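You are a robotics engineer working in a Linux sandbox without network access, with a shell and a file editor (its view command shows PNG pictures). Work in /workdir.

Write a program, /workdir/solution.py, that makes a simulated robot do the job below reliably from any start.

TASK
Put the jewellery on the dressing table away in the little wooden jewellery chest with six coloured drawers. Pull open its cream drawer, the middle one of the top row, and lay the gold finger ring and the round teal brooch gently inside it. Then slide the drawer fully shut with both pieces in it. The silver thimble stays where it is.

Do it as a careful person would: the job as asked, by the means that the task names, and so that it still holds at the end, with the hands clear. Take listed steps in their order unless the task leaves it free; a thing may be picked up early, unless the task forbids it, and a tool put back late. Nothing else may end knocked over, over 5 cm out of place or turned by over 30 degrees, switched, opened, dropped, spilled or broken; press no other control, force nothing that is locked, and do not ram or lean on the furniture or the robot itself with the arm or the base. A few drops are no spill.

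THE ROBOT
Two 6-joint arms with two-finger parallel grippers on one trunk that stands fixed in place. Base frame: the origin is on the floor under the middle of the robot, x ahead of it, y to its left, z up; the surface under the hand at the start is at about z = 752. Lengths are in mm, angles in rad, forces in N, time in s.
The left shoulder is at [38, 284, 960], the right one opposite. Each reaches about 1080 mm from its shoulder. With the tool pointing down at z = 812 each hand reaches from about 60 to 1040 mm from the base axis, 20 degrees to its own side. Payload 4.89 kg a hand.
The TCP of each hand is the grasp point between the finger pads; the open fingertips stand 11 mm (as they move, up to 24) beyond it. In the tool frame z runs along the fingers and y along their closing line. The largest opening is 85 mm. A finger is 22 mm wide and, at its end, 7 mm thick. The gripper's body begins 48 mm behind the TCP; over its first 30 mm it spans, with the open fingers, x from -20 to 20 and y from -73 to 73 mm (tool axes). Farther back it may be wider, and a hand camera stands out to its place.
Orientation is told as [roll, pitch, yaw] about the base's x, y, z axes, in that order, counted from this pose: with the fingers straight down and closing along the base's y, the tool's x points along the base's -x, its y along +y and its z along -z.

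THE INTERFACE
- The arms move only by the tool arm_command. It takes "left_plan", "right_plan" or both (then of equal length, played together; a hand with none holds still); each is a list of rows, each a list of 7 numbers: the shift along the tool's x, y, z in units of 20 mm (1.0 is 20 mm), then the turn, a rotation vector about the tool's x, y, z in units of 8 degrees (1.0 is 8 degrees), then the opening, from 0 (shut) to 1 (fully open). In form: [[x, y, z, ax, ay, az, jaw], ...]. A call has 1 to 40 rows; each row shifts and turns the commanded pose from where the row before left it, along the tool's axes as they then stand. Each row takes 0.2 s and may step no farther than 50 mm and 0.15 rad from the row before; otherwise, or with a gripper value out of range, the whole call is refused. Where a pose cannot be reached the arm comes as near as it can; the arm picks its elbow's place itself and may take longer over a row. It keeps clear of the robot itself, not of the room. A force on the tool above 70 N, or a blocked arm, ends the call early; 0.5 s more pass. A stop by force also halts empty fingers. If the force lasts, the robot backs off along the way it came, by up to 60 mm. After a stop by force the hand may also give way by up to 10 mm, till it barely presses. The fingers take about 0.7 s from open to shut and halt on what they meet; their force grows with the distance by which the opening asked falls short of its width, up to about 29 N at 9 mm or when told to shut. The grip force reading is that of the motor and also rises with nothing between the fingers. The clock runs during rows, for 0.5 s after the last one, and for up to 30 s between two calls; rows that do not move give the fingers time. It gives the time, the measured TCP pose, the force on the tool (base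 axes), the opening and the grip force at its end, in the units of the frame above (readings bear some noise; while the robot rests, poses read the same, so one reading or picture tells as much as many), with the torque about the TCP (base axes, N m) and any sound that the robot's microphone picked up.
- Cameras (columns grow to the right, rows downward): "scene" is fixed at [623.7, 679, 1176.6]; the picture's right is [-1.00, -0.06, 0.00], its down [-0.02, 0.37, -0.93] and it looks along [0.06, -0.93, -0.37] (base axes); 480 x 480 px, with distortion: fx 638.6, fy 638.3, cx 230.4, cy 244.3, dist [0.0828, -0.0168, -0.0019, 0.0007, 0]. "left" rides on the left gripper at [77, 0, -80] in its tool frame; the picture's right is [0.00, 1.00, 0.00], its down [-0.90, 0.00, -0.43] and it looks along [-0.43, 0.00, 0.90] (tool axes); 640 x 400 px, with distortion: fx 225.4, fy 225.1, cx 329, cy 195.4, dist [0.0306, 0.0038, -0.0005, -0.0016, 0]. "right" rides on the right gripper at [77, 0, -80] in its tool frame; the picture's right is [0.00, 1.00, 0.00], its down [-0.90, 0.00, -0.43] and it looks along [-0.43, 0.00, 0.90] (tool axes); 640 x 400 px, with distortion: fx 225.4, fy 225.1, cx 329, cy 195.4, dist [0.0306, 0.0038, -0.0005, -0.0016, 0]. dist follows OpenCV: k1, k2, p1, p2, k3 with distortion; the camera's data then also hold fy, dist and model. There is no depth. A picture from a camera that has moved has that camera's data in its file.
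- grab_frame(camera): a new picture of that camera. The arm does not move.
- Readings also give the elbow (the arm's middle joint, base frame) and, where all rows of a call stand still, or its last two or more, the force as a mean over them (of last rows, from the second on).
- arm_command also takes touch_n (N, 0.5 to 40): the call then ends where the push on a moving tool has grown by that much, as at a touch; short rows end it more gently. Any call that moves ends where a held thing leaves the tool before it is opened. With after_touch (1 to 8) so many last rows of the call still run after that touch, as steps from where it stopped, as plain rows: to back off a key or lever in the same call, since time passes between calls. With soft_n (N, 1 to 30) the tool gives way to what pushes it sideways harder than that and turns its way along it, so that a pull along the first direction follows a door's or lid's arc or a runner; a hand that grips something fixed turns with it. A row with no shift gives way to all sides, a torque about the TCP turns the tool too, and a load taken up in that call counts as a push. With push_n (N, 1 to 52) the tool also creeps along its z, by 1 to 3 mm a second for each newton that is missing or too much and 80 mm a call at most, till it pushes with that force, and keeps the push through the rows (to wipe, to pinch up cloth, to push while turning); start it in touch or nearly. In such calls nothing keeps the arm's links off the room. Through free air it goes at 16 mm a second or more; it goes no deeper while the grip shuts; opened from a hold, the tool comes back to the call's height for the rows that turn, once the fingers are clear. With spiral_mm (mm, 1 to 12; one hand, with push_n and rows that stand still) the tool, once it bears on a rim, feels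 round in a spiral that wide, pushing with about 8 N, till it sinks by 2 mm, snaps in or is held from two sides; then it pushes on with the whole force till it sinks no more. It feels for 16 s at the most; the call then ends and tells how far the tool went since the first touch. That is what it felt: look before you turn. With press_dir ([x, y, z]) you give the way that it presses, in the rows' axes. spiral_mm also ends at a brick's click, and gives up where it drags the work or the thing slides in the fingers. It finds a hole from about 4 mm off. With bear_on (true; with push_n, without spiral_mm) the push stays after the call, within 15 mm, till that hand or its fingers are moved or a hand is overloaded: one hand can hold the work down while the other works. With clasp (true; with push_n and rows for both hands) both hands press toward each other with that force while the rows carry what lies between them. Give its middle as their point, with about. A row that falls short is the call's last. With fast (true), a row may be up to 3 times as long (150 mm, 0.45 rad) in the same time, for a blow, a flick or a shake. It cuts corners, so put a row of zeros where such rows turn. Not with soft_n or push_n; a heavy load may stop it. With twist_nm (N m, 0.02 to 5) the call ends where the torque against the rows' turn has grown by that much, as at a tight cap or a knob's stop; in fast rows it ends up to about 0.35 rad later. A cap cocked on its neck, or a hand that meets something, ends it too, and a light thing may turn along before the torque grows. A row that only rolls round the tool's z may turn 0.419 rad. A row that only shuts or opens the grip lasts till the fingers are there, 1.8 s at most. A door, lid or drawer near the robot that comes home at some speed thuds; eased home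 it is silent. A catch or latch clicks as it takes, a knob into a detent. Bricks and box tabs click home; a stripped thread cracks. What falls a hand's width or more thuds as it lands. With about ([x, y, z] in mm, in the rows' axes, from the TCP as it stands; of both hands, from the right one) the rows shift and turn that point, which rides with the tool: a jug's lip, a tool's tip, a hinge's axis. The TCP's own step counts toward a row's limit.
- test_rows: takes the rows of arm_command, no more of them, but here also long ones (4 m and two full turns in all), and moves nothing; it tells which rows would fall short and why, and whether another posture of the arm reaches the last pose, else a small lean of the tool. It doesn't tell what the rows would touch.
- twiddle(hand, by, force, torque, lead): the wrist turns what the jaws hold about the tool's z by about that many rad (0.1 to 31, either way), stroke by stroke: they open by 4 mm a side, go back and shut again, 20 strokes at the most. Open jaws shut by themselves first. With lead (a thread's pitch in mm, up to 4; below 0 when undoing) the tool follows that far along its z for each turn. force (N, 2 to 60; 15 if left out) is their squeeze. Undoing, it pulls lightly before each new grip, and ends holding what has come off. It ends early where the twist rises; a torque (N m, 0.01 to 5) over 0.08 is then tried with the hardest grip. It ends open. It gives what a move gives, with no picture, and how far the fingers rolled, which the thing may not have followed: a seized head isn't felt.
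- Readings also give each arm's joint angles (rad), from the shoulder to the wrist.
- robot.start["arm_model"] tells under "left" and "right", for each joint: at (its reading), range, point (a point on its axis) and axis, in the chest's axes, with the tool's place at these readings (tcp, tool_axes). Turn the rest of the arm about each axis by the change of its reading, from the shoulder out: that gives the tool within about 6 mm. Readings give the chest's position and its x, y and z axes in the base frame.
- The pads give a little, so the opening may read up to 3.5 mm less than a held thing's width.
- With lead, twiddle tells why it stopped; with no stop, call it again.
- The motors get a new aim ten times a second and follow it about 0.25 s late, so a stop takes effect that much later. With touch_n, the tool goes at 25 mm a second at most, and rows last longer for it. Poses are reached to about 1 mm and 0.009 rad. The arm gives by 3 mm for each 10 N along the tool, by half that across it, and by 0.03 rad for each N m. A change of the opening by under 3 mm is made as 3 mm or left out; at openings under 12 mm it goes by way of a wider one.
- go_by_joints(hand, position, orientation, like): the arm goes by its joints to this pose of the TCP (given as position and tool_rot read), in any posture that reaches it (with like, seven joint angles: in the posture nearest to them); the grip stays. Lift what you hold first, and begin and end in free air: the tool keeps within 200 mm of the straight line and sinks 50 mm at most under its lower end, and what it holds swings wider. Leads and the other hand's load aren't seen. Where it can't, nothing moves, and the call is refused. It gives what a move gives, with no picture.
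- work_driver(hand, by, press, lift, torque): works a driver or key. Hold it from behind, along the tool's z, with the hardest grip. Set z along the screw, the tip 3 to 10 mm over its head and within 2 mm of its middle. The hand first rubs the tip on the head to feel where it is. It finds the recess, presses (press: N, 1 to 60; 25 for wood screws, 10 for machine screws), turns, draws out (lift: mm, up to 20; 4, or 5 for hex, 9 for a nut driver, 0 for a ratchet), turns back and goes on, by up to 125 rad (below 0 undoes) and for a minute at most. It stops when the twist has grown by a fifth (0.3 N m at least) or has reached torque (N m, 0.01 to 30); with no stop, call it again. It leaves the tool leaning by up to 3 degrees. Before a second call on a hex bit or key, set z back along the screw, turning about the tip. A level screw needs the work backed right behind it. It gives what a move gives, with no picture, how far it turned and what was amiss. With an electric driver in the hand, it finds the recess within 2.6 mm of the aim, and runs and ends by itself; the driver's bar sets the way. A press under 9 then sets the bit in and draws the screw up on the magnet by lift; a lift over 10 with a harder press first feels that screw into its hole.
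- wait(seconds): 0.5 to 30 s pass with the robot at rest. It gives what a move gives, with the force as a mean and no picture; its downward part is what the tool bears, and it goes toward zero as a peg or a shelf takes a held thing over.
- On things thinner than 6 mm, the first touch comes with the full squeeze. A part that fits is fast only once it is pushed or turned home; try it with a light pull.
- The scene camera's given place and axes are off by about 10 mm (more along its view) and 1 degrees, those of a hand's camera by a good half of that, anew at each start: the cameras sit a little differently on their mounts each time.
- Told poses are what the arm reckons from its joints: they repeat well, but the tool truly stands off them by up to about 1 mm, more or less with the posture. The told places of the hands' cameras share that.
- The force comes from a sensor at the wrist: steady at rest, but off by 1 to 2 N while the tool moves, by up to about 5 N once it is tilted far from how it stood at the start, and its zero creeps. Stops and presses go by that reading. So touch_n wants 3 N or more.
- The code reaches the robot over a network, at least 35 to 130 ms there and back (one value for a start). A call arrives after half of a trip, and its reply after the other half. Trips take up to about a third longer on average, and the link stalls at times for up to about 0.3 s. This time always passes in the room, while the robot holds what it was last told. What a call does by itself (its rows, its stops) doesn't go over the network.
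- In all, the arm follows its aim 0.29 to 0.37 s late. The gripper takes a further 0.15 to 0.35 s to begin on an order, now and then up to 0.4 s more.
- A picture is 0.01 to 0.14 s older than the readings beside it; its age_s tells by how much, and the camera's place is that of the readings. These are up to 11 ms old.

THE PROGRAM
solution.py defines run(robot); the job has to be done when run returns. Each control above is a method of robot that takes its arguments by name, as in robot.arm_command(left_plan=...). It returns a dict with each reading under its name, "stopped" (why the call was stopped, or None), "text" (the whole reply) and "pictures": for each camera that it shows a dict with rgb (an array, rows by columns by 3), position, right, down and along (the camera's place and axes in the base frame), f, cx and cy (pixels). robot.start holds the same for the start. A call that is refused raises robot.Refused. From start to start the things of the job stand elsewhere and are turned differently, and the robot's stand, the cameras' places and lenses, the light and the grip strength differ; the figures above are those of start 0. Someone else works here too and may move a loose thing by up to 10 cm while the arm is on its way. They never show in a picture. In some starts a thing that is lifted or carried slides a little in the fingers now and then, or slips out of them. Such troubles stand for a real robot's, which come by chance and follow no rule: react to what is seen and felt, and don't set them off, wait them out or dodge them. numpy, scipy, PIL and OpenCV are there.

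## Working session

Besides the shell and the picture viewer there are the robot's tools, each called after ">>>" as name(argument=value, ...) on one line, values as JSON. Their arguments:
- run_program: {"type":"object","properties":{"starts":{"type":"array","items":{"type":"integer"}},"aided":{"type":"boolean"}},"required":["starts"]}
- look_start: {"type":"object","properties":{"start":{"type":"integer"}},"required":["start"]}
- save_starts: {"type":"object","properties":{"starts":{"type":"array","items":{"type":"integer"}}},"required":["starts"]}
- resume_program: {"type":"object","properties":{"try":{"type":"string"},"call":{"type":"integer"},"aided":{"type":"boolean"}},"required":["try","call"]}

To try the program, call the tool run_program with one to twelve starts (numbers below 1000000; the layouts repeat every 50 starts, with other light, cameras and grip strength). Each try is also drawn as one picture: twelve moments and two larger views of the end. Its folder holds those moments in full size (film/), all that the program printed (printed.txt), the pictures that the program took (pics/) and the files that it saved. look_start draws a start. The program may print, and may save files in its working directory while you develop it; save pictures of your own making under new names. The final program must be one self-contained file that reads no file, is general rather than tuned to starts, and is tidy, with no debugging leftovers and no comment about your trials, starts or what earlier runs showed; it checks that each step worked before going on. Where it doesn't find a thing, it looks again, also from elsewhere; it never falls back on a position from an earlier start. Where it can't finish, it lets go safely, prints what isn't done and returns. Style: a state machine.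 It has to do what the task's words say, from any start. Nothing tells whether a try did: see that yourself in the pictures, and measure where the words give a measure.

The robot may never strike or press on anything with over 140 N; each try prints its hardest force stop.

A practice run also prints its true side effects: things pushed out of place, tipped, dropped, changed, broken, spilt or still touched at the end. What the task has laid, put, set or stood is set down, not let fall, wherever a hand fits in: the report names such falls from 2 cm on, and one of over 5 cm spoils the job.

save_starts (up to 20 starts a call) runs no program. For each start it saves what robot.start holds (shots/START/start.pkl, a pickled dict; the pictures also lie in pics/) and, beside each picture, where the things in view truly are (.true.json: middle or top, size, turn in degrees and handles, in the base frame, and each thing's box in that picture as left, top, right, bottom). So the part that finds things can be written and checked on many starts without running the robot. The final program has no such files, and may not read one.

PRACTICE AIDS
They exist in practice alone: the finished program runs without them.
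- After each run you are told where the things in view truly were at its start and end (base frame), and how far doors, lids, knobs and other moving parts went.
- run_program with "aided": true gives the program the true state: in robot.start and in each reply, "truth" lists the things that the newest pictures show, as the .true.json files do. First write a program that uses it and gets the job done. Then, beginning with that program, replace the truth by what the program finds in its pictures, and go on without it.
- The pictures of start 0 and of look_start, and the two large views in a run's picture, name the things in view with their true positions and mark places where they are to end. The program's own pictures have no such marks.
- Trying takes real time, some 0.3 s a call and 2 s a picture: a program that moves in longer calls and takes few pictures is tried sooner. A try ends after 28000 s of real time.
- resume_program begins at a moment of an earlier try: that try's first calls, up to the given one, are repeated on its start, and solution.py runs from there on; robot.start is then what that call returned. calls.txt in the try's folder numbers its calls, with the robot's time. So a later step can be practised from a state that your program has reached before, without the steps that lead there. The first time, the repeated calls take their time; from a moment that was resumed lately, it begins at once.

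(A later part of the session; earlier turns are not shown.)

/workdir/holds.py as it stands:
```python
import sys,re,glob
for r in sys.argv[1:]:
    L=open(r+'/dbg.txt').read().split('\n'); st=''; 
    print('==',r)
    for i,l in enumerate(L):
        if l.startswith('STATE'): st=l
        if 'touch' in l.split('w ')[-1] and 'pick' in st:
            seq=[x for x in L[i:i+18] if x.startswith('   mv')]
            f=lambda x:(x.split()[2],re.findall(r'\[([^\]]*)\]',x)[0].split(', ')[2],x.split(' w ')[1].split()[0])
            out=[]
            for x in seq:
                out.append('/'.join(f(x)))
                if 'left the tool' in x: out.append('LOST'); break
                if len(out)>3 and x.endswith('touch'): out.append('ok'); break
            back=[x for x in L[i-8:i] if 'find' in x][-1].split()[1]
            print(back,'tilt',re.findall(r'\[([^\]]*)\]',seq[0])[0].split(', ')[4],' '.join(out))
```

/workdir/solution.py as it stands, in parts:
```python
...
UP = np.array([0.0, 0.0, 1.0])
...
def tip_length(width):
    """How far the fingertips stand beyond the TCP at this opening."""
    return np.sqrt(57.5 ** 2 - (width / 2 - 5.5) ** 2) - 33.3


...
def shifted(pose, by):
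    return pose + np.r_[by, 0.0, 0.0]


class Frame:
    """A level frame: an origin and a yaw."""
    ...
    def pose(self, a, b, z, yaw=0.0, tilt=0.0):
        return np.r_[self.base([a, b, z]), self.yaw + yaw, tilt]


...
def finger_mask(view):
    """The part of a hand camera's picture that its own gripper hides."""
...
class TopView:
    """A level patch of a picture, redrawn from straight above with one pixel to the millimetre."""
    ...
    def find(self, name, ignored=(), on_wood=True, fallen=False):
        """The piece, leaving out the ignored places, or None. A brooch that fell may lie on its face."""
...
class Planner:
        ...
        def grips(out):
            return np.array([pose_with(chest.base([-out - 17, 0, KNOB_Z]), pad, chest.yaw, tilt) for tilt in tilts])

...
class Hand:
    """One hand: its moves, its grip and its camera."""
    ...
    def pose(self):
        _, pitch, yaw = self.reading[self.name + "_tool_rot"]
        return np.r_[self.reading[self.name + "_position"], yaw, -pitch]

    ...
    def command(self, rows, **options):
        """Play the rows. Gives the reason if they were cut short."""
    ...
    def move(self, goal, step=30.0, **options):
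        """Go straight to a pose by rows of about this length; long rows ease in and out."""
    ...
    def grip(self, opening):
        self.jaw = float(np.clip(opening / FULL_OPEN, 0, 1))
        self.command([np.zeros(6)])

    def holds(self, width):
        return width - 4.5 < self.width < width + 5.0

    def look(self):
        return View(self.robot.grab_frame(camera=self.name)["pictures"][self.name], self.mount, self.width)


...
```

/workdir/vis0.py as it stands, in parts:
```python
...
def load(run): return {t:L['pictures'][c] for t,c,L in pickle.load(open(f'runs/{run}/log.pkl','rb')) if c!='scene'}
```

```bash
cd /workdir; python3 - <<'E'
import pickle,cv2,numpy as np
ims=[]
def crop(v,c,h=45,s=4.4):
    im=v['pic']['rgb'][c[1]-h:c[1]+h,c[0]-h:c[0]+h]; return cv2.resize(im,(400,400),interpolation=cv2.INTER_CUBIC)
for r in ('007_start2','008_start6','008_start9','007_start0'):
    V=pickle.load(open(f'runs/{r}/views.pkl','rb'))
    for i,v in enumerate(V):
        if v['state']=='lay_in' and v['piece']=='brooch' and v['opening']<40: print(r,i,v['opening']); ims.append(crop(v,(330,245)))
V=pickle.load(open(f'runs/007_start2/views.pkl','rb'))
for v in V:
    if v['state']=='pick' and v['piece']=='brooch': ims.append(crop(v,(330,205)))
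V=pickle.load(open(f'runs/006_start23/views.pkl','rb'))
ims.append(crop(V[18],(266,186),25))
while len(ims)%3: ims.append(ims[0]*0)
cv2.imwrite('m.png',np.vstack([np.hstack(ims[i:i+3]) for i in range(0,len(ims),3)])[...,::-1])
E
grep -A22 "STATE pick brooch" runs/008_start6/dbg.txt | grep -v "small\|spot" | sed -n 60,112p | cut -c1-150
```

```text
007_start2 12 28.0
008_start6 20 23.9
008_start9 14 28.1
007_start0 14 27.6
   mv l 149.9 13  [-119.9, -110.2, 174.7, 0.0, 0.2] F [-0.3, 0.2, -0.3] w 0.0 
   mv l 151.6 1  [-119.8, -110.3, 174.7, 0.0, 0.2] F [0.0, 0.3, -0.4] w 85.1 
  look 16
  find brooch 0.86 [751.0, 34.6, 752.9] [-62.9, -141.2, 2.0]
STATE pick brooch call 94
   mv l 153.9 1  [-119.8, -110.3, 174.7, 0.0, 0.2] F [0.0, 0.2, -0.1] w 44.5 
   mv l 156.6 10  [-67.0, -144.6, 67.1, 45.0, 5.6] F [0.0, 0.6, 0.1] w 44.5 
  look 17
  find brooch 0.88 [751.5, 33.0, 752.9] [-61.5, -142.0, 2.0]
   mv l 158.1 3  [-63.6, -143.6, 43.3, 44.6, 6.1] F [-0.4, 0.4, 0.3] w 44.5 
   mv l 159.6 4 {'touch_n': 4} [-61.7, -142.2, 29.0, 44.6, 6.1] F [-0.3, 0.6, 0.0] w 44.5 
   mv l 161.6 10 {'touch_n': 3} [-61.5, -142.3, 23.5, 45.0, 6.2] F [0.0, 0.6, 0.5] w 44.5 touch
   mv l 162.4 1  [-61.6, -142.6, 25.6, 45.0, 6.2] F [-0.1, 0.6, -0.4] w 44.5 
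   mv l 163.7 1  [-61.6, -141.6, 29.6, 45.0, 6.4] F [-1.8, 3.0, 7.6] w 23.6 
   mv l 165.4 6  [-64.4, -145.4, 69.0, 45.0, 6.3] F [0.0, 0.8, -0.3] w 0.0 STOP stopped in row 6 (left hand): the held thing left the tool; the comman
STATE lay_in brooch call 103
STATE lost brooch call 103
   mv l 166.7 3  [-65.5, -147.5, 88.5, 45.0, 6.3] F [-0.4, 0.6, -0.6] w 0.0 
STATE search  call 104
   mv l 169.4 10  [-120.4, -109.1, 174.9, -0.2, 0.1] F [0.1, 0.6, -0.4] w 0.0 
   mv l 171.0 1  [-120.2, -109.3, 174.8, -0.2, 0.1] F [0.2, 0.4, -0.5] w 85.1 
  look 18
  find brooch 0.846 [749.2, 32.3, 752.9] [-62.6, -144.1, 2.0]
STATE pick brooch call 107
   mv l 173.5 1  [-120.2, -109.3, 174.8, -0.2, 0.1] F [0.0, 0.5, -0.5] w 43.9 
   mv l 176.2 10  [-66.5, -147.6, 67.8, 45.2, 5.8] F [-0.5, 0.5, -0.3] w 43.9 
  look 19
  find brooch 0.914 [749.6, 31.3, 752.9] [-61.5, -144.6, 2.0]
   mv l 177.7 3  [-63.4, -146.6, 43.2, 44.6, 5.8] F [-0.4, 0.3, 0.1] w 43.9 
   mv l 179.2 4 {'touch_n': 4} [-61.9, -144.2, 29.1, 44.6, 6.3] F [-0.2, 0.5, 0.3] w 43.9 
   mv l 181.3 10 {'touch_n': 3} [-61.8, -145.6, 23.9, 44.6, 6.3] F [-0.5, 0.3, 0.6] w 43.9 touch
   mv l 182.2 1  [-61.3, -145.6, 25.8, 45.0, 6.0] F [-0.3, 0.3, 0.0] w 43.9 
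   mv l 184.3 1  [-61.4, -145.6, 25.8, 45.1, 5.9] F [-0.5, 0.4, 0.4] w 27.5 
   mv l 186.2 6  [-64.9, -148.6, 69.7, 45.1, 5.9] F [0.3, 0.5, -0.6] w 23.9 
STATE lay_in brooch call 116
   mv l 189.1 6  [-72.9, -156.4, 175.3, 45.1, 5.9] F [-0.2, 0.4, -0.5] w 23.9 
   mv l 191.8 10  [-70.9, 0.0, 178.2, -0.2, -0.1] F [-0.6, 0.1, 0.0] w 23.9 
  look 20
  fit [895.3, 89.8, 750.9] -45.0 53
  fit [895.3, 89.8, 750.9] -45.0 52
   mv l 194.1 2  [-70.8, 0.1, 160.8, -0.1, 0.2] F [-0.5, 0.5, 0.6] w 23.9 
   mv l 197.6 14 {'touch_n': 4} [-70.9, -0.1, 106.5, -0.1, 0.2] F [0.1, 0.7, 0.5] w 23.9 
   mv l 200.1 15 {'touch_n': 3} [-70.6, -0.9, 101.8, -0.1, -0.3] F [-0.1, 1.0, 0.9] w 23.9 touch
   mv l 201.4 1  [-70.6, -0.9, 101.8, -0.1, -0.3] F [-0.1, 0.9, 0.3] w 29.5 
```

View /workdir/m.png

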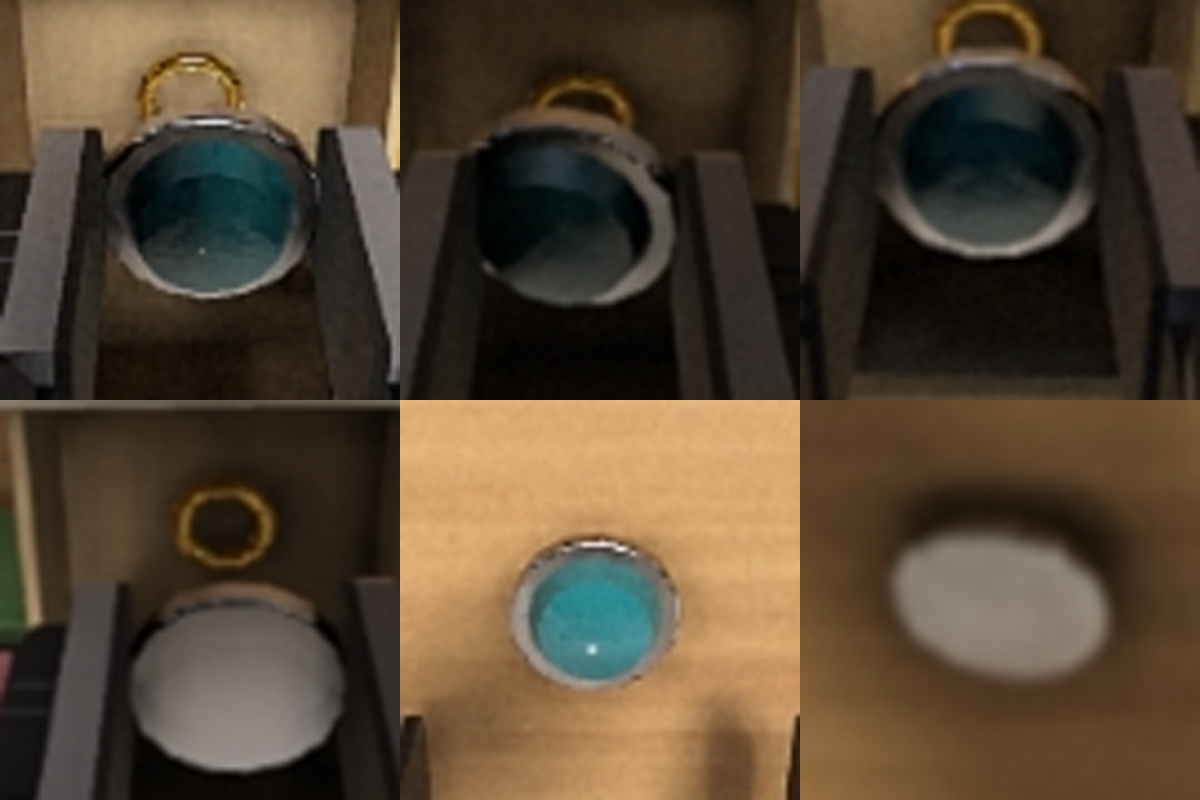

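```bash
cd /workdir
grep -B1 -A14 "STATE pick brooch" runs/007_start2/dbg.txt | cut -c1-150; sed -n 48,62p runs/007_start2/calls.txt
cat > exp_profile.py <<'E'
import numpy as np, cv2
def run(robot):
    H='right'; R={'r':robot.start}
    def cmd(dz=0,w=44,n=1,dx=0,dy=0,**o):
        R['r']=robot.arm_command(right_plan=[[dx/20/n,dy/20/n,dz/20/n,0,0,0,w/85]]*n,**o); return R['r']
    z=lambda:R['r']['right_position'][2]
    tip=lambda w:np.sqrt(57.5**2-(w/2-5.5)**2)-33.3
    z0=z()-tip(44.4); print('table',z0,R['r']['right_position'])
    for h in (-1.5,0,1,2,3,4,5,6,7,8):
        cmd(z()-(z0+h+tip(24)),36)
        a=z(); r=cmd(0,0); print('h',h,'tip',round(a-z0-tip(24),1),'->',round(z()-z0-tip(24),1),'w',r['right_grip_width'],'F',r['right_ft_force'],r['right_gripper_force'])
        cmd(0,36)
    cmd(-20,0,2); cmd(0,0); r=cmd(25,0,25,touch_n=3); print('top',z()-z0-tip(0)); cmd(-10,0,1)
    cmd(0,0,1,dx=22.0); r=cmd(25,0,25,touch_n=3); print('rim',z()-z0-tip(0)); cmd(-15,0,1); cmd(0,0,1,dx=-22)
E
cp exp_profile.py solution.py
```

```text
  find ring 0.215 [722.4, 121.3, 826.5] [-35.1, 0.3, 74.0]
STATE pick brooch call 51
   mv r 82.8 1  [-5.0, 0.5, 174.7, 0.1, -0.4] F [-0.1, -0.1, -0.2] w 44.5 
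   mv r 84.7 6  [-112.3, -133.6, 175.4, -0.3, 0.1] F [-0.1, 0.9, -1.4] w 44.5 
   mv r 86.2 4  [-111.9, -133.6, 66.3, 0.2, -0.1] F [0.3, 0.7, -0.5] w 44.5 
  look 11
  find brooch 0.999 [645.2, -13.1, 754.5] [-112.4, -134.0, 2.0]
  small [[638.0, -14.0]]
   mv r 87.7 3  [-112.1, -134.1, 42.2, -0.2, 0.1] F [0.6, 0.4, 0.0] w 44.5 
   mv r 89.2 4 {'touch_n': 4} [-112.2, -134.1, 27.7, -0.2, 0.1] F [-0.2, 0.4, -0.7] w 44.5 
   mv r 91.2 10 {'touch_n': 3} [-112.4, -133.9, 21.9, -0.3, -0.2] F [-0.5, 0.1, 0.1] w 44.5 touch
   mv r 92.1 1  [-112.2, -133.7, 24.0, -0.3, -0.2] F [0.2, 0.8, -0.6] w 44.5 
   mv r 94.2 1  [-112.2, -133.7, 24.1, -0.3, -0.1] F [0.0, 0.5, -0.8] w 28.0 
   mv r 96.1 6  [-112.7, -134.2, 68.3, -0.2, 0.1] F [0.4, 0.9, -1.0] w 28.0 
STATE lay_in brooch call 61
   mv r 98.8 6  [-112.3, -134.8, 175.5, -0.2, 0.1] F [0.3, 0.5, -1.3] w 28.0 
48 77.8 s arm_command
49 78.9 s arm_command
50 80.5 s arm_command
51 80.6 s grab_frame
52 82.8 s arm_command
53 84.7 s arm_command
54 86.2 s arm_command
55 86.3 s grab_frame
56 87.7 s arm_command
57 89.2 s arm_command
58 91.2 s arm_command
59 92.1 s arm_command
60 94.2 s arm_command
61 96.1 s arm_command
62 98.8 s arm_command
```

>>> resume_program(try="007_start2", call=58)

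```text
start 2: the program ran to its end; ended at 146 s after 38 calls; force stops 0; side effects: none; picture: runs/009_start2/film.png
truly, at the start (base frame, mm): trinket chest cream drawer middle [807.0, 120.0, 839.0], slid to 0.0 (shut 0.0, open 100.0); finger ring middle [621.0, -140.0, 754.0], turned -99.0 degrees; brooch middle [646.0, -14.0, 757.0], turned -161.0 degrees; thimble middle [605.0, -200.0, 762.0], turned -90.0 degrees; table mirror glass middle [818.0, -270.0, 932.0], turned to 0.0 degrees (shut 0.0, open 60.0); trinket chest pink drawer middle [807.0, 35.0, 839.0], slid to 0.0 (shut 0.0, open 100.0); perfume bottle middle [858.0, -100.0, 802.0], turned -90.0 degrees; table mirror middle [818.0, -271.0, 842.0], turned -105.0 degrees; dressing table right drawer middle [673.0, -225.0, 650.0], slid to 0.0 (shut 0.0, open 289.0); trinket chest green drawer middle [807.0, 35.0, 777.0], slid to 0.0 (shut 0.0, open 100.0); right wardrobe door middle [377.0, 610.0, 1140.0], turned to 0.0 degrees (shut 0.0, open 108.0); trinket chest blue drawer middle [807.0, 120.0, 777.0], slid to 0.0 (shut 0.0, open 100.0); trinket chest middle [835.0, 120.0, 817.0], turned -90.0 degrees
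truly, at the end (base frame, mm): trinket chest cream drawer middle [709.0, 120.0, 839.0], slid to 97.3 (shut 0.0, open 100.0); finger ring middle [722.0, 120.0, 826.0], turned -119.0 degrees; trinket chest cream drawer floor top [718.0, 120.0, 824.0], turned -90.0 degrees; brooch middle [647.0, -13.0, 757.0], turned -154.0 degrees; trinket chest green drawer middle [807.0, 35.0, 777.0], slid to 0.0 (shut 0.0, open 100.0); trinket chest pink drawer middle [807.0, 35.0, 839.0], slid to 0.0 (shut 0.0, open 100.0); dressing table left drawer middle [673.0, 105.0, 650.0], slid to 0.0 (shut 0.0, open 289.0); thimble middle [605.0, -200.0, 762.0], turned -90.0 degrees; trinket chest blue drawer middle [807.0, 120.0, 777.0], slid to 0.0 (shut 0.0, open 100.0); perfume bottle middle [858.0, -100.0, 802.0], turned -90.0 degrees; trinket chest middle [835.0, 120.0, 817.0], turned -90.0 degrees; dressing table right drawer middle [673.0, -225.0, 650.0], slid to 0.0 (shut 0.0, open 289.0); trinket chest yellow drawer middle [807.0, 205.0, 777.0], slid to 0.0 (shut 0.0, open 100.0); trinket chest teal drawer middle [807.0, 205.0, 839.0], slid to 0.0 (shut 0.0, open 100.0); table mirror middle [818.0, -271.0, 842.0], turned -105.0 degrees; table mirror glass middle [818.0, -270.0, 932.0], turned to 0.0 degrees (shut 0.0, open 60.0)
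truly, parts that move: trinket chest cream drawer slides from 0 (shut) to 100 (open) mm: 0 at the start, 0 to 97.4 on the way, 97.3 at the end; table mirror glass turns from 0 (shut) to 60 (open) degrees: 0 at the start, 0 to 0 on the way, 0 at the end; trinket chest pink drawer slides from 0 (shut) to 100 (open) mm: 0 at the start, 0 to 0 on the way, 0 at the end; dressing table right drawer slides from 0 (shut) to 289 (open) mm: 0 at the start, 0 to 0 on the way, 0 at the end; trinket chest green drawer slides from 0 (shut) to 100 (open) mm: 0 at the start, 0 to 0 on the way, 0 at the end; right wardrobe door turns from 0 (shut) to 108 (open) degrees: 0 at the start, 0 to 0 on the way, 0 at the end; trinket chest blue drawer slides from 0 (shut) to 100 (open) mm: 0 at the start, 0 to 0 on the way, 0 at the end; trinket chest teal drawer slides from 0 (shut) to 100 (open) mm: 0 at the start, 0 to 0 on the way, 0 at the end
table 752.7785496374369 [645.5, -13.0, 774.5]
h -1.5 tip -1.4 -> -0.4 w 28.0 F [-0.5, 1.6, 1.6] 35.5
h 0 tip -0.9 -> -0.2 w 28.0 F [0.3, 1.9, 1.4] 35.6
h 1 tip 0.8 -> 4.7 w 18.8 F [-0.8, 1.0, 7.6] 36.2
h 2 tip -1.2 -> -0.4 w 27.7 F [-0.5, 0.9, 3.8] 35.9
h 3 tip 2.3 -> 6.2 w 17.6 F [-1.7, -0.3, 7.2] 36.2
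h 4 tip 0.6 -> 3.7 w 24.1 F [-1.8, 1.0, 7.4] 36.1
h 5 tip 1.8 -> 4.5 w 19.3 F [-0.3, 1.8, 5.8] 36.3
h 6 tip 3.6 -> 9.6 w 0.0 F [-2.1, -0.8, 14.2] 25.7
h 7 tip 0.3 -> 3.7 w 24.1 F [-1.8, 1.1, 6.7] 35.9
h 8 tip 4.7 -> 9.4 w 0.0 F [-1.6, -0.5, 10.9] 26.1
top 9.585098277546344
rim 2.9850982775464345
```

```bash
cd /workdir
cat > exp_grip.py <<'E'

def run(robot):
    global Arm
    Arm=lambda *a:None
    h=Hand(robot,'right'); h.jaw=44/85; p0=h.pose; z0=p0[2]-tip_length(44.4)
    F=lambda:(h.reading['right_ft_force'],h.reading['right_gripper_force'])
    def at(hh,w): p=p0.copy(); p[2]=z0+hh+tip_length(w); return p
    for ask,press in ((28.5,1),(28,1),(27.5,1),(27,1),(26,1),(24,1),(0,1),(27,0),(27,-0.7),(0,0)):
        h.move(at(6,36),10); h.grip(36); h.move(at(-5,36),1,touch_n=3); t=h.pose[2]-tip_length(36)-z0
        h.move(shifted(h.pose,UP*(tip_length(28)-tip_length(36)-press)),2)
        h.grip(ask); a=h.pose[2]-tip_length(28)-z0; w0=h.width; f0=F()
        h.move(at(12,28),5); ws=[h.width]
        for k in range(4):
            rows=[np.array([0,s*1.0,0,0,0,0]) for s in (1,1,-1,-1)*6]
            if h.command(rows): ws.append('lost'); break
            ws.append(h.width)
        h.move(at(6,28),5); h.move(at(-4,28),0.6,touch_n=3)
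        print('ask',ask,'press',press,'touch %.1f closed %.1f'%(t,a),w0,f0,ws,'down %.1f'%(h.pose[2]-tip_length(28)-z0))
        h.grip(36)
        if 'lost' in ws or ws[0]<10:
            h.move(at(45,36),10); v=h.look(); top=TopView(v,Frame(*p0[:2],z0,0),(-80,80),(-80,80),2.0,finger_mask(v)); q=top.find('brooch')
            print(' at',q)
            if q is None: return
            if 'q0' in dir(): p0[:2]=q[:2]+q0
        elif 'q0' not in dir():
            h.move(at(45,36),10); v=h.look(); top=TopView(v,Frame(*p0[:2],z0,0),(-80,80),(-80,80),2.0,finger_mask(v)); q0=p0[:2]-top.find('brooch')[:2]
E
cat parts/*.py exp_grip.py > solution.py
```

```text
(no output)
```

>>> resume_program(try="007_start2", call=58)

```text
start 2: the program ran to its end; ended at 436 s after 136 calls; force stops 0; side effects: none; picture: runs/010_start2/film.png
truly, at the start (base frame, mm): trinket chest cream drawer middle [807.0, 120.0, 839.0], slid to 0.0 (shut 0.0, open 100.0); finger ring middle [621.0, -140.0, 754.0], turned -99.0 degrees; brooch middle [646.0, -14.0, 757.0], turned -161.0 degrees; thimble middle [605.0, -200.0, 762.0], turned -90.0 degrees; table mirror glass middle [818.0, -270.0, 932.0], turned to 0.0 degrees (shut 0.0, open 60.0); trinket chest pink drawer middle [807.0, 35.0, 839.0], slid to 0.0 (shut 0.0, open 100.0); perfume bottle middle [858.0, -100.0, 802.0], turned -90.0 degrees; table mirror middle [818.0, -271.0, 842.0], turned -105.0 degrees; dressing table right drawer middle [673.0, -225.0, 650.0], slid to 0.0 (shut 0.0, open 289.0); trinket chest green drawer middle [807.0, 35.0, 777.0], slid to 0.0 (shut 0.0, open 100.0); right wardrobe door middle [377.0, 610.0, 1140.0], turned to 0.0 degrees (shut 0.0, open 108.0); trinket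 chest blue drawer middle [807.0, 120.0, 777.0], slid to 0.0 (shut 0.0, open 100.0); trinket chest middle [835.0, 120.0, 817.0], turned -90.0 degrees
truly, at the end (base frame, mm): trinket chest cream drawer middle [711.0, 120.0, 839.0], slid to 95.8 (shut 0.0, open 100.0); brooch middle [648.0, -16.0, 757.0], turned -153.0 degrees; trinket chest green drawer middle [807.0, 35.0, 777.0], slid to 0.0 (shut 0.0, open 100.0); dressing table left drawer middle [673.0, 105.0, 650.0], slid to 0.0 (shut 0.0, open 289.0); trinket chest pink drawer middle [807.0, 35.0, 839.0], slid to 0.0 (shut 0.0, open 100.0); thimble middle [605.0, -200.0, 762.0], turned -90.0 degrees; trinket chest blue drawer middle [807.0, 120.0, 777.0], slid to 0.0 (shut 0.0, open 100.0); perfume bottle middle [858.0, -100.0, 802.0], turned -90.0 degrees; trinket chest middle [835.0, 120.0, 817.0], turned -90.0 degrees; dressing table right drawer middle [673.0, -225.0, 650.0], slid to 0.0 (shut 0.0, open 289.0); trinket chest yellow drawer middle [807.0, 205.0, 777.0], slid to 0.0 (shut 0.0, open 100.0); trinket chest teal drawer middle [807.0, 205.0, 839.0], slid to 0.0 (shut 0.0, open 100.0); table mirror middle [818.0, -271.0, 842.0], turned -105.0 degrees; right wardrobe door middle [377.0, 610.0, 1140.0], turned to 0.0 degrees (shut 0.0, open 108.0); dressing stool middle [628.0, -60.0, 224.0], turned -60.0 degrees
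truly, parts that move: trinket chest cream drawer slides from 0 (shut) to 100 (open) mm: 0 at the start, 0 to 97.3 on the way, 95.8 at the end; table mirror glass turns from 0 (shut) to 60 (open) degrees: 0 at the start, 0 to 0 on the way, 0 at the end; trinket chest pink drawer slides from 0 (shut) to 100 (open) mm: 0 at the start, 0 to 0 on the way, 0 at the end; dressing table right drawer slides from 0 (shut) to 289 (open) mm: 0 at the start, 0 to 0 on the way, 0 at the end; trinket chest green drawer slides from 0 (shut) to 100 (open) mm: 0 at the start, 0 to 0 on the way, 0 at the end; right wardrobe door turns from 0 (shut) to 108 (open) degrees: 0 at the start, 0 to 0 on the way, 0 at the end; trinket chest blue drawer slides from 0 (shut) to 100 (open) mm: 0 at the start, 0 to 0 on the way, 0 at the end; dressing table left drawer slides from 0 (shut) to 289 (open) mm: 0 at the start, 0 to 0 on the way, 0 at the end
ask 28.5 press 1 touch -0.1 closed -0.3 28.3 ([0.6, 0.7, 1.7], 0.1) [28.3, 28.3, 28.3, 28.3, 28.3] down -0.0
ask 28 press 1 touch -0.3 closed -0.3 28.8 ([-0.4, 2.3, 2.7], 0.8) [28.3, 28.3, 28.3, 28.3, 28.3] down -0.2
ask 27.5 press 1 touch -0.3 closed -0.3 28.0 ([-1.0, -0.2, 2.1], 1.2) [28.0, 28.0, 28.0, 28.0, 28.0] down -0.0
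ask 27 press 1 touch -0.2 closed -0.2 28.0 ([-0.9, 0.2, 2.7], 2.5) [28.0, 28.0, 28.0, 28.0, 28.0] down -0.3
ask 26 press 1 touch -0.2 closed -0.1 28.0 ([-0.9, -0.1, 2.1], 21.2) [28.0, 28.0, 28.0, 28.0, 'lost'] down 3.9
 at [648.44599332  -7.77119139 754.77854964]
ask 24 press 1 touch -0.1 closed -0.0 27.7 ([-0.7, 0.6, 2.0], 16.7) [27.7, 27.7, 27.7, 'lost'] down 8.6
 at [6.48085213e+02 5.01132405e-01 7.54778550e+02]
ask 0 press 1 touch -0.2 closed 0.1 27.7 ([0.3, -0.6, 1.7], 35.9) [27.7, 27.7, 27.7, 'lost'] down 9.7
 at [648.48708279 -14.29037985 754.77854964]
ask 27 press 0 touch -0.2 closed 0.1 27.7 ([-0.2, 0.6, -0.7], 1.7) [27.7, 27.7, 27.7, 27.7, 27.7] down -0.1
ask 27 press -0.7 touch -0.3 closed 0.2 27.7 ([0.2, 1.1, -0.4], 0.0) [27.7, 27.7, 27.7, 27.7, 27.7] down -0.1
ask 0 press 0 touch -0.3 closed 0.3 27.7 ([-0.6, 1.0, -0.8], 36.0) [27.7, 27.7, 27.7, 27.7, 27.7] down 0.2
```

```bash
cd /workdir; cat > exp_grip.py <<'E'

def run(robot):
    global Arm
    Arm=lambda *a:None
    h=Hand(robot,'right'); h.jaw=44/85; p0=h.pose; z0=p0[2]-tip_length(44.4)
    F=lambda:(h.reading['right_ft_force'],h.reading['right_gripper_force'])
    def at(hh,w): p=p0.copy(); p[2]=z0+hh+tip_length(w); return p
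    def cen():
        v=h.look(); im=np.asarray(v.picture['rgb'],float)[200:290,285:375]; m=np.clip((im[...,2]-im[...,0])/(im.sum(2)+30)-0.01,0,0.05)
        y,x=np.indices(m.shape); return '%.1f,%.1f'%((m*x).sum()/m.sum(),(m*y).sum()/m.sum())
    def where():
        h.move(at(45,36),10); v=h.look(); top=TopView(v,Frame(*p0[:2],z0,0),(-80,80),(-80,80),2.0,finger_mask(v)); return top.find('brooch')
    q0=p0[:2]-where()[:2]
    for ask,press,shake in ((0,0.5,0),(0,0.5,1),(0,0.5,1),(27.3,0.5,1)):
        h.move(at(6,36),10); h.grip(36); h.move(at(-5,36),1,touch_n=3); t=h.pose[2]-tip_length(36)-z0
        h.move(shifted(h.pose,UP*(tip_length(28)-tip_length(36)-press)),2)
        h.grip(ask); a=h.pose[2]-tip_length(28)-z0; w0=h.width; f0=F()
        h.move(at(8,28),5); ws=[h.width,cen()]
        for k in range(9):
            rows=[np.array([0,-s*0.7*shake,0,0,0,0]) for s in (1,1,-1,-1)*3]
            if h.command(rows): ws.append('lost'); break
            ws+=[h.width,cen()]
        if 'lost' not in ws: h.move(at(6,28),5); h.move(at(-4,28),0.6,touch_n=3)
        print('ask',ask,'shake',shake,'touch %.1f closed %.1f'%(t,a),w0,f0,*ws,'down %.1f'%(h.pose[2]-tip_length(28)-z0))
        h.grip(36); q=where()
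        if q is None: return
        p0[:2]=q[:2]+q0
E
cat parts/*.py exp_grip.py > solution.py
```

```text
(no output)
```

>>> resume_program(try="007_start2", call=58)

```text
start 2: the program ran to its end; ended at 265 s after 119 calls; force stops 0; side effects: none; picture: runs/011_start2/film.png
truly, at the start (base frame, mm): trinket chest cream drawer middle [807.0, 120.0, 839.0], slid to 0.0 (shut 0.0, open 100.0); finger ring middle [621.0, -140.0, 754.0], turned -99.0 degrees; brooch middle [646.0, -14.0, 757.0], turned -161.0 degrees; thimble middle [605.0, -200.0, 762.0], turned -90.0 degrees; table mirror glass middle [818.0, -270.0, 932.0], turned to 0.0 degrees (shut 0.0, open 60.0); trinket chest pink drawer middle [807.0, 35.0, 839.0], slid to 0.0 (shut 0.0, open 100.0); perfume bottle middle [858.0, -100.0, 802.0], turned -90.0 degrees; table mirror middle [818.0, -271.0, 842.0], turned -105.0 degrees; dressing table right drawer middle [673.0, -225.0, 650.0], slid to 0.0 (shut 0.0, open 289.0); trinket chest green drawer middle [807.0, 35.0, 777.0], slid to 0.0 (shut 0.0, open 100.0); right wardrobe door middle [377.0, 610.0, 1140.0], turned to 0.0 degrees (shut 0.0, open 108.0); trinket chest blue drawer middle [807.0, 120.0, 777.0], slid to 0.0 (shut 0.0, open 100.0); trinket chest middle [835.0, 120.0, 817.0], turned -90.0 degrees
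truly, at the end (base frame, mm): trinket chest cream drawer middle [709.0, 120.0, 839.0], slid to 97.3 (shut 0.0, open 100.0); trinket chest cream drawer floor top [718.0, 120.0, 824.0], turned -90.0 degrees; brooch middle [650.0, -46.0, 757.0], turned -168.0 degrees; thimble middle [605.0, -200.0, 762.0], turned -90.0 degrees; trinket chest pink drawer middle [807.0, 35.0, 839.0], slid to 0.0 (shut 0.0, open 100.0); trinket chest green drawer middle [807.0, 35.0, 777.0], slid to 0.0 (shut 0.0, open 100.0); perfume bottle middle [858.0, -100.0, 802.0], turned -90.0 degrees; dressing table left drawer middle [673.0, 105.0, 650.0], slid to 0.0 (shut 0.0, open 289.0); trinket chest blue drawer middle [807.0, 120.0, 777.0], slid to 0.0 (shut 0.0, open 100.0); dressing table right drawer middle [673.0, -225.0, 650.0], slid to 0.0 (shut 0.0, open 289.0); trinket chest middle [835.0, 120.0, 817.0], turned -90.0 degrees; table mirror middle [818.0, -271.0, 842.0], turned -105.0 degrees; trinket chest teal drawer middle [807.0, 205.0, 839.0], slid to 0.0 (shut 0.0, open 100.0); trinket chest yellow drawer middle [807.0, 205.0, 777.0], slid to 0.0 (shut 0.0, open 100.0); right wardrobe door middle [377.0, 610.0, 1140.0], turned to 0.0 degrees (shut 0.0, open 108.0); dressing stool middle [628.0, -60.0, 224.0], turned -60.0 degrees
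truly, parts that move: trinket chest cream drawer slides from 0 (shut) to 100 (open) mm: 0 at the start, 0 to 97.3 on the way, 97.3 at the end; table mirror glass turns from 0 (shut) to 60 (open) degrees: 0 at the start, 0 to 0 on the way, 0 at the end; trinket chest pink drawer slides from 0 (shut) to 100 (open) mm: 0 at the start, 0 to 0 on the way, 0 at the end; dressing table right drawer slides from 0 (shut) to 289 (open) mm: 0 at the start, 0 to 0 on the way, 0 at the end; trinket chest green drawer slides from 0 (shut) to 100 (open) mm: 0 at the start, 0 to 0 on the way, 0 at the end; right wardrobe door turns from 0 (shut) to 108 (open) degrees: 0 at the start, 0 to 0 on the way, 0 at the end; trinket chest blue drawer slides from 0 (shut) to 100 (open) mm: 0 at the start, 0 to 0 on the way, 0 at the end; dressing table left drawer slides from 0 (shut) to 289 (open) mm: 0 at the start, 0 to 0 on the way, 0 at the end
ask 0 shake 0 touch -0.2 closed -0.1 28.0 ([0.4, 1.8, 1.6], 35.9) 28.0 47.5,47.0 28.0 47.5,47.0 28.0 47.5,47.0 28.0 47.5,47.0 28.0 47.5,47.0 28.0 47.6,47.1 28.0 47.5,47.0 28.0 47.5,47.0 28.0 47.5,47.0 28.0 47.5,47.0 down -0.1
ask 0 shake 1 touch -0.3 closed -0.1 28.0 ([0.5, -0.5, 1.6], 35.6) 28.0 47.4,48.3 28.0 47.5,48.3 28.0 47.4,48.3 28.0 47.4,48.3 28.0 47.4,48.3 28.0 47.4,48.3 28.0 47.5,48.3 28.0 47.4,48.3 28.0 47.4,48.3 28.0 47.4,48.3 down -0.2
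ask 0 shake 1 touch -0.3 closed -0.0 28.0 ([-0.6, 1.2, 1.9], 35.6) 28.0 47.6,47.4 27.7 47.6,47.1 27.7 47.6,47.1 27.7 47.5,47.1 27.7 47.5,47.1 27.7 47.5,47.1 27.7 47.5,47.1 27.7 47.6,47.1 27.7 47.5,47.1 lost down 6.8
ask 27.3 shake 1 touch 0.1 closed -0.1 27.7 ([-0.5, 1.1, 0.9], 2.6) 27.7 47.2,49.4 27.7 47.2,49.4 27.7 47.2,49.4 27.7 47.2,49.4 27.7 47.2,49.4 27.7 47.2,49.4 27.7 47.2,49.4 27.7 47.2,49.4 27.7 47.2,49.4 27.7 47.2,49.4 down -0.1
```

```bash
cd /workdir
cat > exp_grip.py <<'E'

def run(robot):
    global Arm
    Arm=lambda *a:None
    h=Hand(robot,'right'); h.jaw=44/85; p0=h.pose; z0=p0[2]-tip_length(44.4)
    G=lambda:'%.1f/%.1f'%(h.width,h.reading['right_gripper_force'])
    def at(hh,w): p=p0.copy(); p[2]=z0+hh+tip_length(w); return p
    def cen():
        v=h.look(); im=np.asarray(v.picture['rgb'],float)[200:290,285:375]; m=np.clip((im[...,2]-im[...,0])/(im.sum(2)+30)-0.01,0,0.05)
        y,x=np.indices(m.shape); return '%.1f,%.1f'%((m*x).sum()/m.sum(),(m*y).sum()/m.sum())
    rng=np.random.default_rng(0); y0=p0[3]
    for ask in (26.4,26.7,27,27.3,27.6,27.9,28.2):
      o=[]
      for rep in range(3):
        p0[3]=y0+rng.uniform(-.2,.2)
        h.move(at(4,40),10); h.grip(40); h.move(at(-5,40),1.2,touch_n=3)
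        h.move(shifted(h.pose,UP*(tip_length(28)-tip_length(40)-0.7)),2)
        h.grip(ask); a=G(); h.command([np.zeros(6)]*3); b=G()
        h.move(at(12,28),5); o+=[a,b,G(),cen(),'|']
        h.move(at(4,28),5); h.move(at(-4,28),1,touch_n=3)
        h.grip(40)
      print(ask,*o)
E
cat parts/*.py exp_grip.py > solution.py
```

```text
(no output)
```

>>> resume_program(try="007_start2", call=58)

```text
start 2: the program ran to its end; ended at 365 s after 231 calls; force stops 0; side effects: none; picture: runs/012_start2/film.png
truly, at the start (base frame, mm): trinket chest cream drawer middle [807.0, 120.0, 839.0], slid to 0.0 (shut 0.0, open 100.0); finger ring middle [621.0, -140.0, 754.0], turned -99.0 degrees; brooch middle [646.0, -14.0, 757.0], turned -161.0 degrees; thimble middle [605.0, -200.0, 762.0], turned -90.0 degrees; table mirror glass middle [818.0, -270.0, 932.0], turned to 0.0 degrees (shut 0.0, open 60.0); trinket chest pink drawer middle [807.0, 35.0, 839.0], slid to 0.0 (shut 0.0, open 100.0); perfume bottle middle [858.0, -100.0, 802.0], turned -90.0 degrees; table mirror middle [818.0, -271.0, 842.0], turned -105.0 degrees; dressing table right drawer middle [673.0, -225.0, 650.0], slid to 0.0 (shut 0.0, open 289.0); trinket chest green drawer middle [807.0, 35.0, 777.0], slid to 0.0 (shut 0.0, open 100.0); right wardrobe door middle [377.0, 610.0, 1140.0], turned to 0.0 degrees (shut 0.0, open 108.0); trinket chest blue drawer middle [807.0, 120.0, 777.0], slid to 0.0 (shut 0.0, open 100.0); trinket chest middle [835.0, 120.0, 817.0], turned -90.0 degrees
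truly, at the end (base frame, mm): trinket chest cream drawer middle [709.0, 120.0, 839.0], slid to 97.3 (shut 0.0, open 100.0); brooch middle [642.0, -13.0, 757.0], turned -162.0 degrees; trinket chest green drawer middle [807.0, 35.0, 777.0], slid to 0.0 (shut 0.0, open 100.0); dressing table left drawer middle [673.0, 105.0, 650.0], slid to 0.0 (shut 0.0, open 289.0); trinket chest pink drawer middle [807.0, 35.0, 839.0], slid to 0.0 (shut 0.0, open 100.0); thimble middle [605.0, -200.0, 762.0], turned -90.0 degrees; trinket chest blue drawer middle [807.0, 120.0, 777.0], slid to 0.0 (shut 0.0, open 100.0); perfume bottle middle [858.0, -100.0, 802.0], turned -90.0 degrees; trinket chest middle [835.0, 120.0, 817.0], turned -90.0 degrees; dressing table right drawer middle [673.0, -225.0, 650.0], slid to 0.0 (shut 0.0, open 289.0); trinket chest yellow drawer middle [807.0, 205.0, 777.0], slid to 0.0 (shut 0.0, open 100.0); trinket chest teal drawer middle [807.0, 205.0, 839.0], slid to 0.0 (shut 0.0, open 100.0); table mirror middle [818.0, -271.0, 842.0], turned -105.0 degrees; right wardrobe door middle [377.0, 610.0, 1140.0], turned to 0.0 degrees (shut 0.0, open 108.0); dressing stool middle [628.0, -60.0, 224.0], turned -60.0 degrees
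truly, parts that move: trinket chest cream drawer slides from 0 (shut) to 100 (open) mm: 0 at the start, 0 to 97.3 on the way, 97.3 at the end; table mirror glass turns from 0 (shut) to 60 (open) degrees: 0 at the start, 0 to 0 on the way, 0 at the end; trinket chest pink drawer slides from 0 (shut) to 100 (open) mm: 0 at the start, 0 to 0 on the way, 0 at the end; dressing table right drawer slides from 0 (shut) to 289 (open) mm: 0 at the start, 0 to 0 on the way, 0 at the end; trinket chest green drawer slides from 0 (shut) to 100 (open) mm: 0 at the start, 0 to 0 on the way, 0 at the end; right wardrobe door turns from 0 (shut) to 108 (open) degrees: 0 at the start, 0 to 0 on the way, 0 at the end; trinket chest blue drawer slides from 0 (shut) to 100 (open) mm: 0 at the start, 0 to 0 on the way, 0 at the end; dressing table left drawer slides from 0 (shut) to 289 (open) mm: 0 at the start, 0 to 0 on the way, 0 at the end
26.4 28.0/35.2 28.0/2.2 28.0/3.1 47.3,47.9 | 27.7/3.5 27.7/3.6 27.7/3.4 47.7,46.6 | 27.7/4.1 27.7/3.8 27.7/3.8 46.4,46.0 |
26.7 27.7/3.8 27.7/3.7 27.7/3.4 46.0,45.9 | 27.7/3.4 27.7/3.5 27.7/3.1 47.3,45.5 | 27.7/3.2 27.7/3.3 27.7/3.6 47.3,44.0 |
27 28.0/1.1 28.0/1.3 28.0/1.4 47.4,43.3 | 27.7/2.8 27.7/3.3 27.7/2.7 47.4,43.0 | 28.0/0.7 28.0/0.8 28.0/1.0 47.5,42.9 |
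27.3 28.0/1.0 28.0/1.2 27.7/0.1 46.3,30.9 | 28.0/0.6 28.0/0.9 27.7/0.0 46.5,30.6 | 28.0/0.8 28.0/0.7 28.0/0.0 44.6,28.4 |
27.6 28.0/0.8 28.0/0.7 27.7/0.0 46.4,30.4 | 27.7/0.0 27.7/0.2 28.0/0.1 46.4,29.8 | 27.7/0.1 27.7/0.0 27.7/0.1 46.6,29.9 |
27.9 27.7/0.1 27.7/0.1 27.7/0.0 48.0,28.9 | 28.0/0.5 28.0/0.7 28.0/0.1 46.5,31.1 | 28.0/0.1 28.0/0.5 28.0/0.4 47.4,42.4 |
28.2 28.0/0.2 28.0/0.2 28.0/0.1 48.3,31.0 | 28.0/0.0 28.0/0.4 28.0/0.2 48.3,31.3 | 28.0/0.9 28.0/0.7 28.0/0.0 45.4,27.7 |
```

```bash
cd /workdir; cat > exp_grip.py <<'E'

def run(robot):
    global Arm
    Arm=lambda *a:None
    h=Hand(robot,'right'); h.jaw=44/85; p0=h.pose; z0=p0[2]-tip_length(44.4)
    G=lambda:'%.1f/%.1f'%(h.width,h.reading['right_gripper_force'])
    def at(hh,w): p=p0.copy(); p[2]=z0+hh+tip_length(w); return p
    def cen():
        v=h.look(); im=np.asarray(v.picture['rgb'],float)[200:290,285:375]; m=np.clip((im[...,2]-im[...,0])/(im.sum(2)+30)-0.01,0,0.05)
        y,x=np.indices(m.shape); return '%.1f,%.1f'%((m*x).sum()/m.sum(),(m*y).sum()/m.sum())
    def where():
        h.move(at(45,36),10); v=h.look(); top=TopView(v,Frame(*p0[:2],z0,0),(-80,80),(-80,80),2.0,finger_mask(v)); return top.find('brooch')
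    q0=p0[:2]-where()[:2]
    rng=np.random.default_rng(0); y0=p0[3]
    for rep in range(6):
      o=[]
      for ask in (26.8,26.2,0):
        p0[3]=y0+rng.uniform(-.2,.2)
        h.move(at(4,40),10); h.grip(40); h.move(at(-5,40),1.2,touch_n=3)
        h.move(shifted(h.pose,UP*(tip_length(28)-tip_length(40)-0.7)),2)
        h.grip(ask)
        h.move(at(7,28),5); o+=[ask,G(),cen()]; t=h.reading['clock']
        rows=[np.array([0,-s*0.25,0,0,0,0]) for s in (1,1,-1,-1,-1,-1,1,1)*20]
        r=h.command(rows); o+=['LOST %.0f'%(h.reading['clock']-t) if r else '',G(),cen(),'|']
        if not r: h.move(at(4,28),5); h.move(at(-4,28),1,touch_n=3)
        h.grip(40); q=where()
        if q is None: print(*o); return
        p0[:2]=q[:2]+q0
      print(*o)
E
cat parts/*.py exp_grip.py > solution.py
```

```text
(no output)
```

>>> resume_program(try="007_start2", call=58)

```text
start 2: the program ran to its end; ended at 876 s after 292 calls; force stops 0; side effects: none; picture: runs/013_start2/film.png
truly, at the start (base frame, mm): trinket chest cream drawer middle [807.0, 120.0, 839.0], slid to 0.0 (shut 0.0, open 100.0); finger ring middle [621.0, -140.0, 754.0], turned -99.0 degrees; brooch middle [646.0, -14.0, 757.0], turned -161.0 degrees; thimble middle [605.0, -200.0, 762.0], turned -90.0 degrees; table mirror glass middle [818.0, -270.0, 932.0], turned to 0.0 degrees (shut 0.0, open 60.0); trinket chest pink drawer middle [807.0, 35.0, 839.0], slid to 0.0 (shut 0.0, open 100.0); perfume bottle middle [858.0, -100.0, 802.0], turned -90.0 degrees; table mirror middle [818.0, -271.0, 842.0], turned -105.0 degrees; dressing table right drawer middle [673.0, -225.0, 650.0], slid to 0.0 (shut 0.0, open 289.0); trinket chest green drawer middle [807.0,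 35.0, 777.0], slid to 0.0 (shut 0.0, open 100.0); right wardrobe door middle [377.0, 610.0, 1140.0], turned to 0.0 degrees (shut 0.0, open 108.0); trinket chest blue drawer middle [807.0, 120.0, 777.0], slid to 0.0 (shut 0.0, open 100.0); trinket chest middle [835.0, 120.0, 817.0], turned -90.0 degrees
truly, at the end (base frame, mm): trinket chest cream drawer middle [709.0, 120.0, 839.0], slid to 97.3 (shut 0.0, open 100.0); brooch middle [641.0, -9.0, 757.0], turned -165.0 degrees; trinket chest pink drawer middle [807.0, 35.0, 839.0], slid to 0.0 (shut 0.0, open 100.0); trinket chest green drawer middle [807.0, 35.0, 777.0], slid to 0.0 (shut 0.0, open 100.0); thimble middle [605.0, -200.0, 762.0], turned -90.0 degrees; dressing table left drawer middle [673.0, 105.0, 650.0], slid to 0.0 (shut 0.0, open 289.0); trinket chest blue drawer middle [807.0, 120.0, 777.0], slid to 0.0 (shut 0.0, open 100.0); perfume bottle middle [858.0, -100.0, 802.0], turned -90.0 degrees; trinket chest middle [835.0, 120.0, 817.0], turned -90.0 degrees; trinket chest teal drawer middle [807.0, 205.0, 839.0], slid to 0.0 (shut 0.0, open 100.0); trinket chest yellow drawer middle [807.0, 205.0, 777.0], slid to 0.0 (shut 0.0, open 100.0); dressing table right drawer middle [673.0, -225.0, 650.0], slid to 0.0 (shut 0.0, open 289.0); table mirror middle [818.0, -271.0, 842.0], turned -105.0 degrees; right wardrobe door middle [377.0, 610.0, 1140.0], turned to 0.0 degrees (shut 0.0, open 108.0); dressing stool middle [628.0, -60.0, 224.0], turned -60.0 degrees
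truly, parts that move: trinket chest cream drawer slides from 0 (shut) to 100 (open) mm: 0 at the start, 0 to 97.3 on the way, 97.3 at the end; table mirror glass turns from 0 (shut) to 60 (open) degrees: 0 at the start, 0 to 0 on the way, 0 at the end; trinket chest pink drawer slides from 0 (shut) to 100 (open) mm: 0 at the start, 0 to 0 on the way, 0 at the end; dressing table right drawer slides from 0 (shut) to 289 (open) mm: 0 at the start, 0 to 0 on the way, 0 at the end; trinket chest green drawer slides from 0 (shut) to 100 (open) mm: 0 at the start, 0 to 0 on the way, 0 at the end; right wardrobe door turns from 0 (shut) to 108 (open) degrees: 0 at the start, 0 to 0 on the way, 0 at the end; trinket chest blue drawer slides from 0 (shut) to 100 (open) mm: 0 at the start, 0 to 0 on the way, 0 at the end; dressing table left drawer slides from 0 (shut) to 289 (open) mm: 0 at the start, 0 to 0 on the way, 0 at the end
26.8 28.0/3.2 47.3,47.1  28.0/4.0 47.2,47.1 | 26.2 27.7/34.6 47.8,48.0  27.7/35.2 47.8,47.9 | 0 27.7/35.7 46.2,47.2  27.7/35.8 46.2,47.1 |
26.8 27.7/3.7 46.0,46.4  27.7/3.2 46.0,46.2 | 26.2 27.7/34.8 47.2,48.0 LOST 5 26.3/0.1 45.5,41.3 | 0 27.7/35.8 47.2,47.2  27.7/36.0 47.1,45.7 |
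26.8 28.0/1.9 47.3,47.5  28.0/2.0 47.3,47.5 | 26.2 30.0/2.1 47.3,41.0  26.0/0.1 52.5,38.0 | 0 27.7/35.8 47.4,47.8  22.7/36.1 50.5,42.4 |
26.8 28.0/3.5 47.3,47.5  28.0/4.1 47.3,47.5 | 26.2 27.7/21.3 47.2,47.1  27.7/20.7 47.2,47.1 | 0 27.7/36.1 45.6,47.2 LOST 5 0.0/29.0 34.4,29.9 |
26.8 27.7/2.0 47.3,46.6  27.7/2.0 47.2,46.6 | 26.2 27.7/34.8 45.9,46.8 LOST 25 26.0/0.7 56.6,39.7 | 0 27.7/30.2 47.3,47.0 LOST 25 0.0/27.0 45.5,29.7 |
26.8 27.7/2.0 47.5,47.2  27.7/1.8 47.5,47.1 | 26.2 27.7/34.7 47.2,47.2  27.7/34.7 47.2,47.2 | 0 28.0/36.2 47.4,48.0  28.0/35.4 47.4,48.0 |
```

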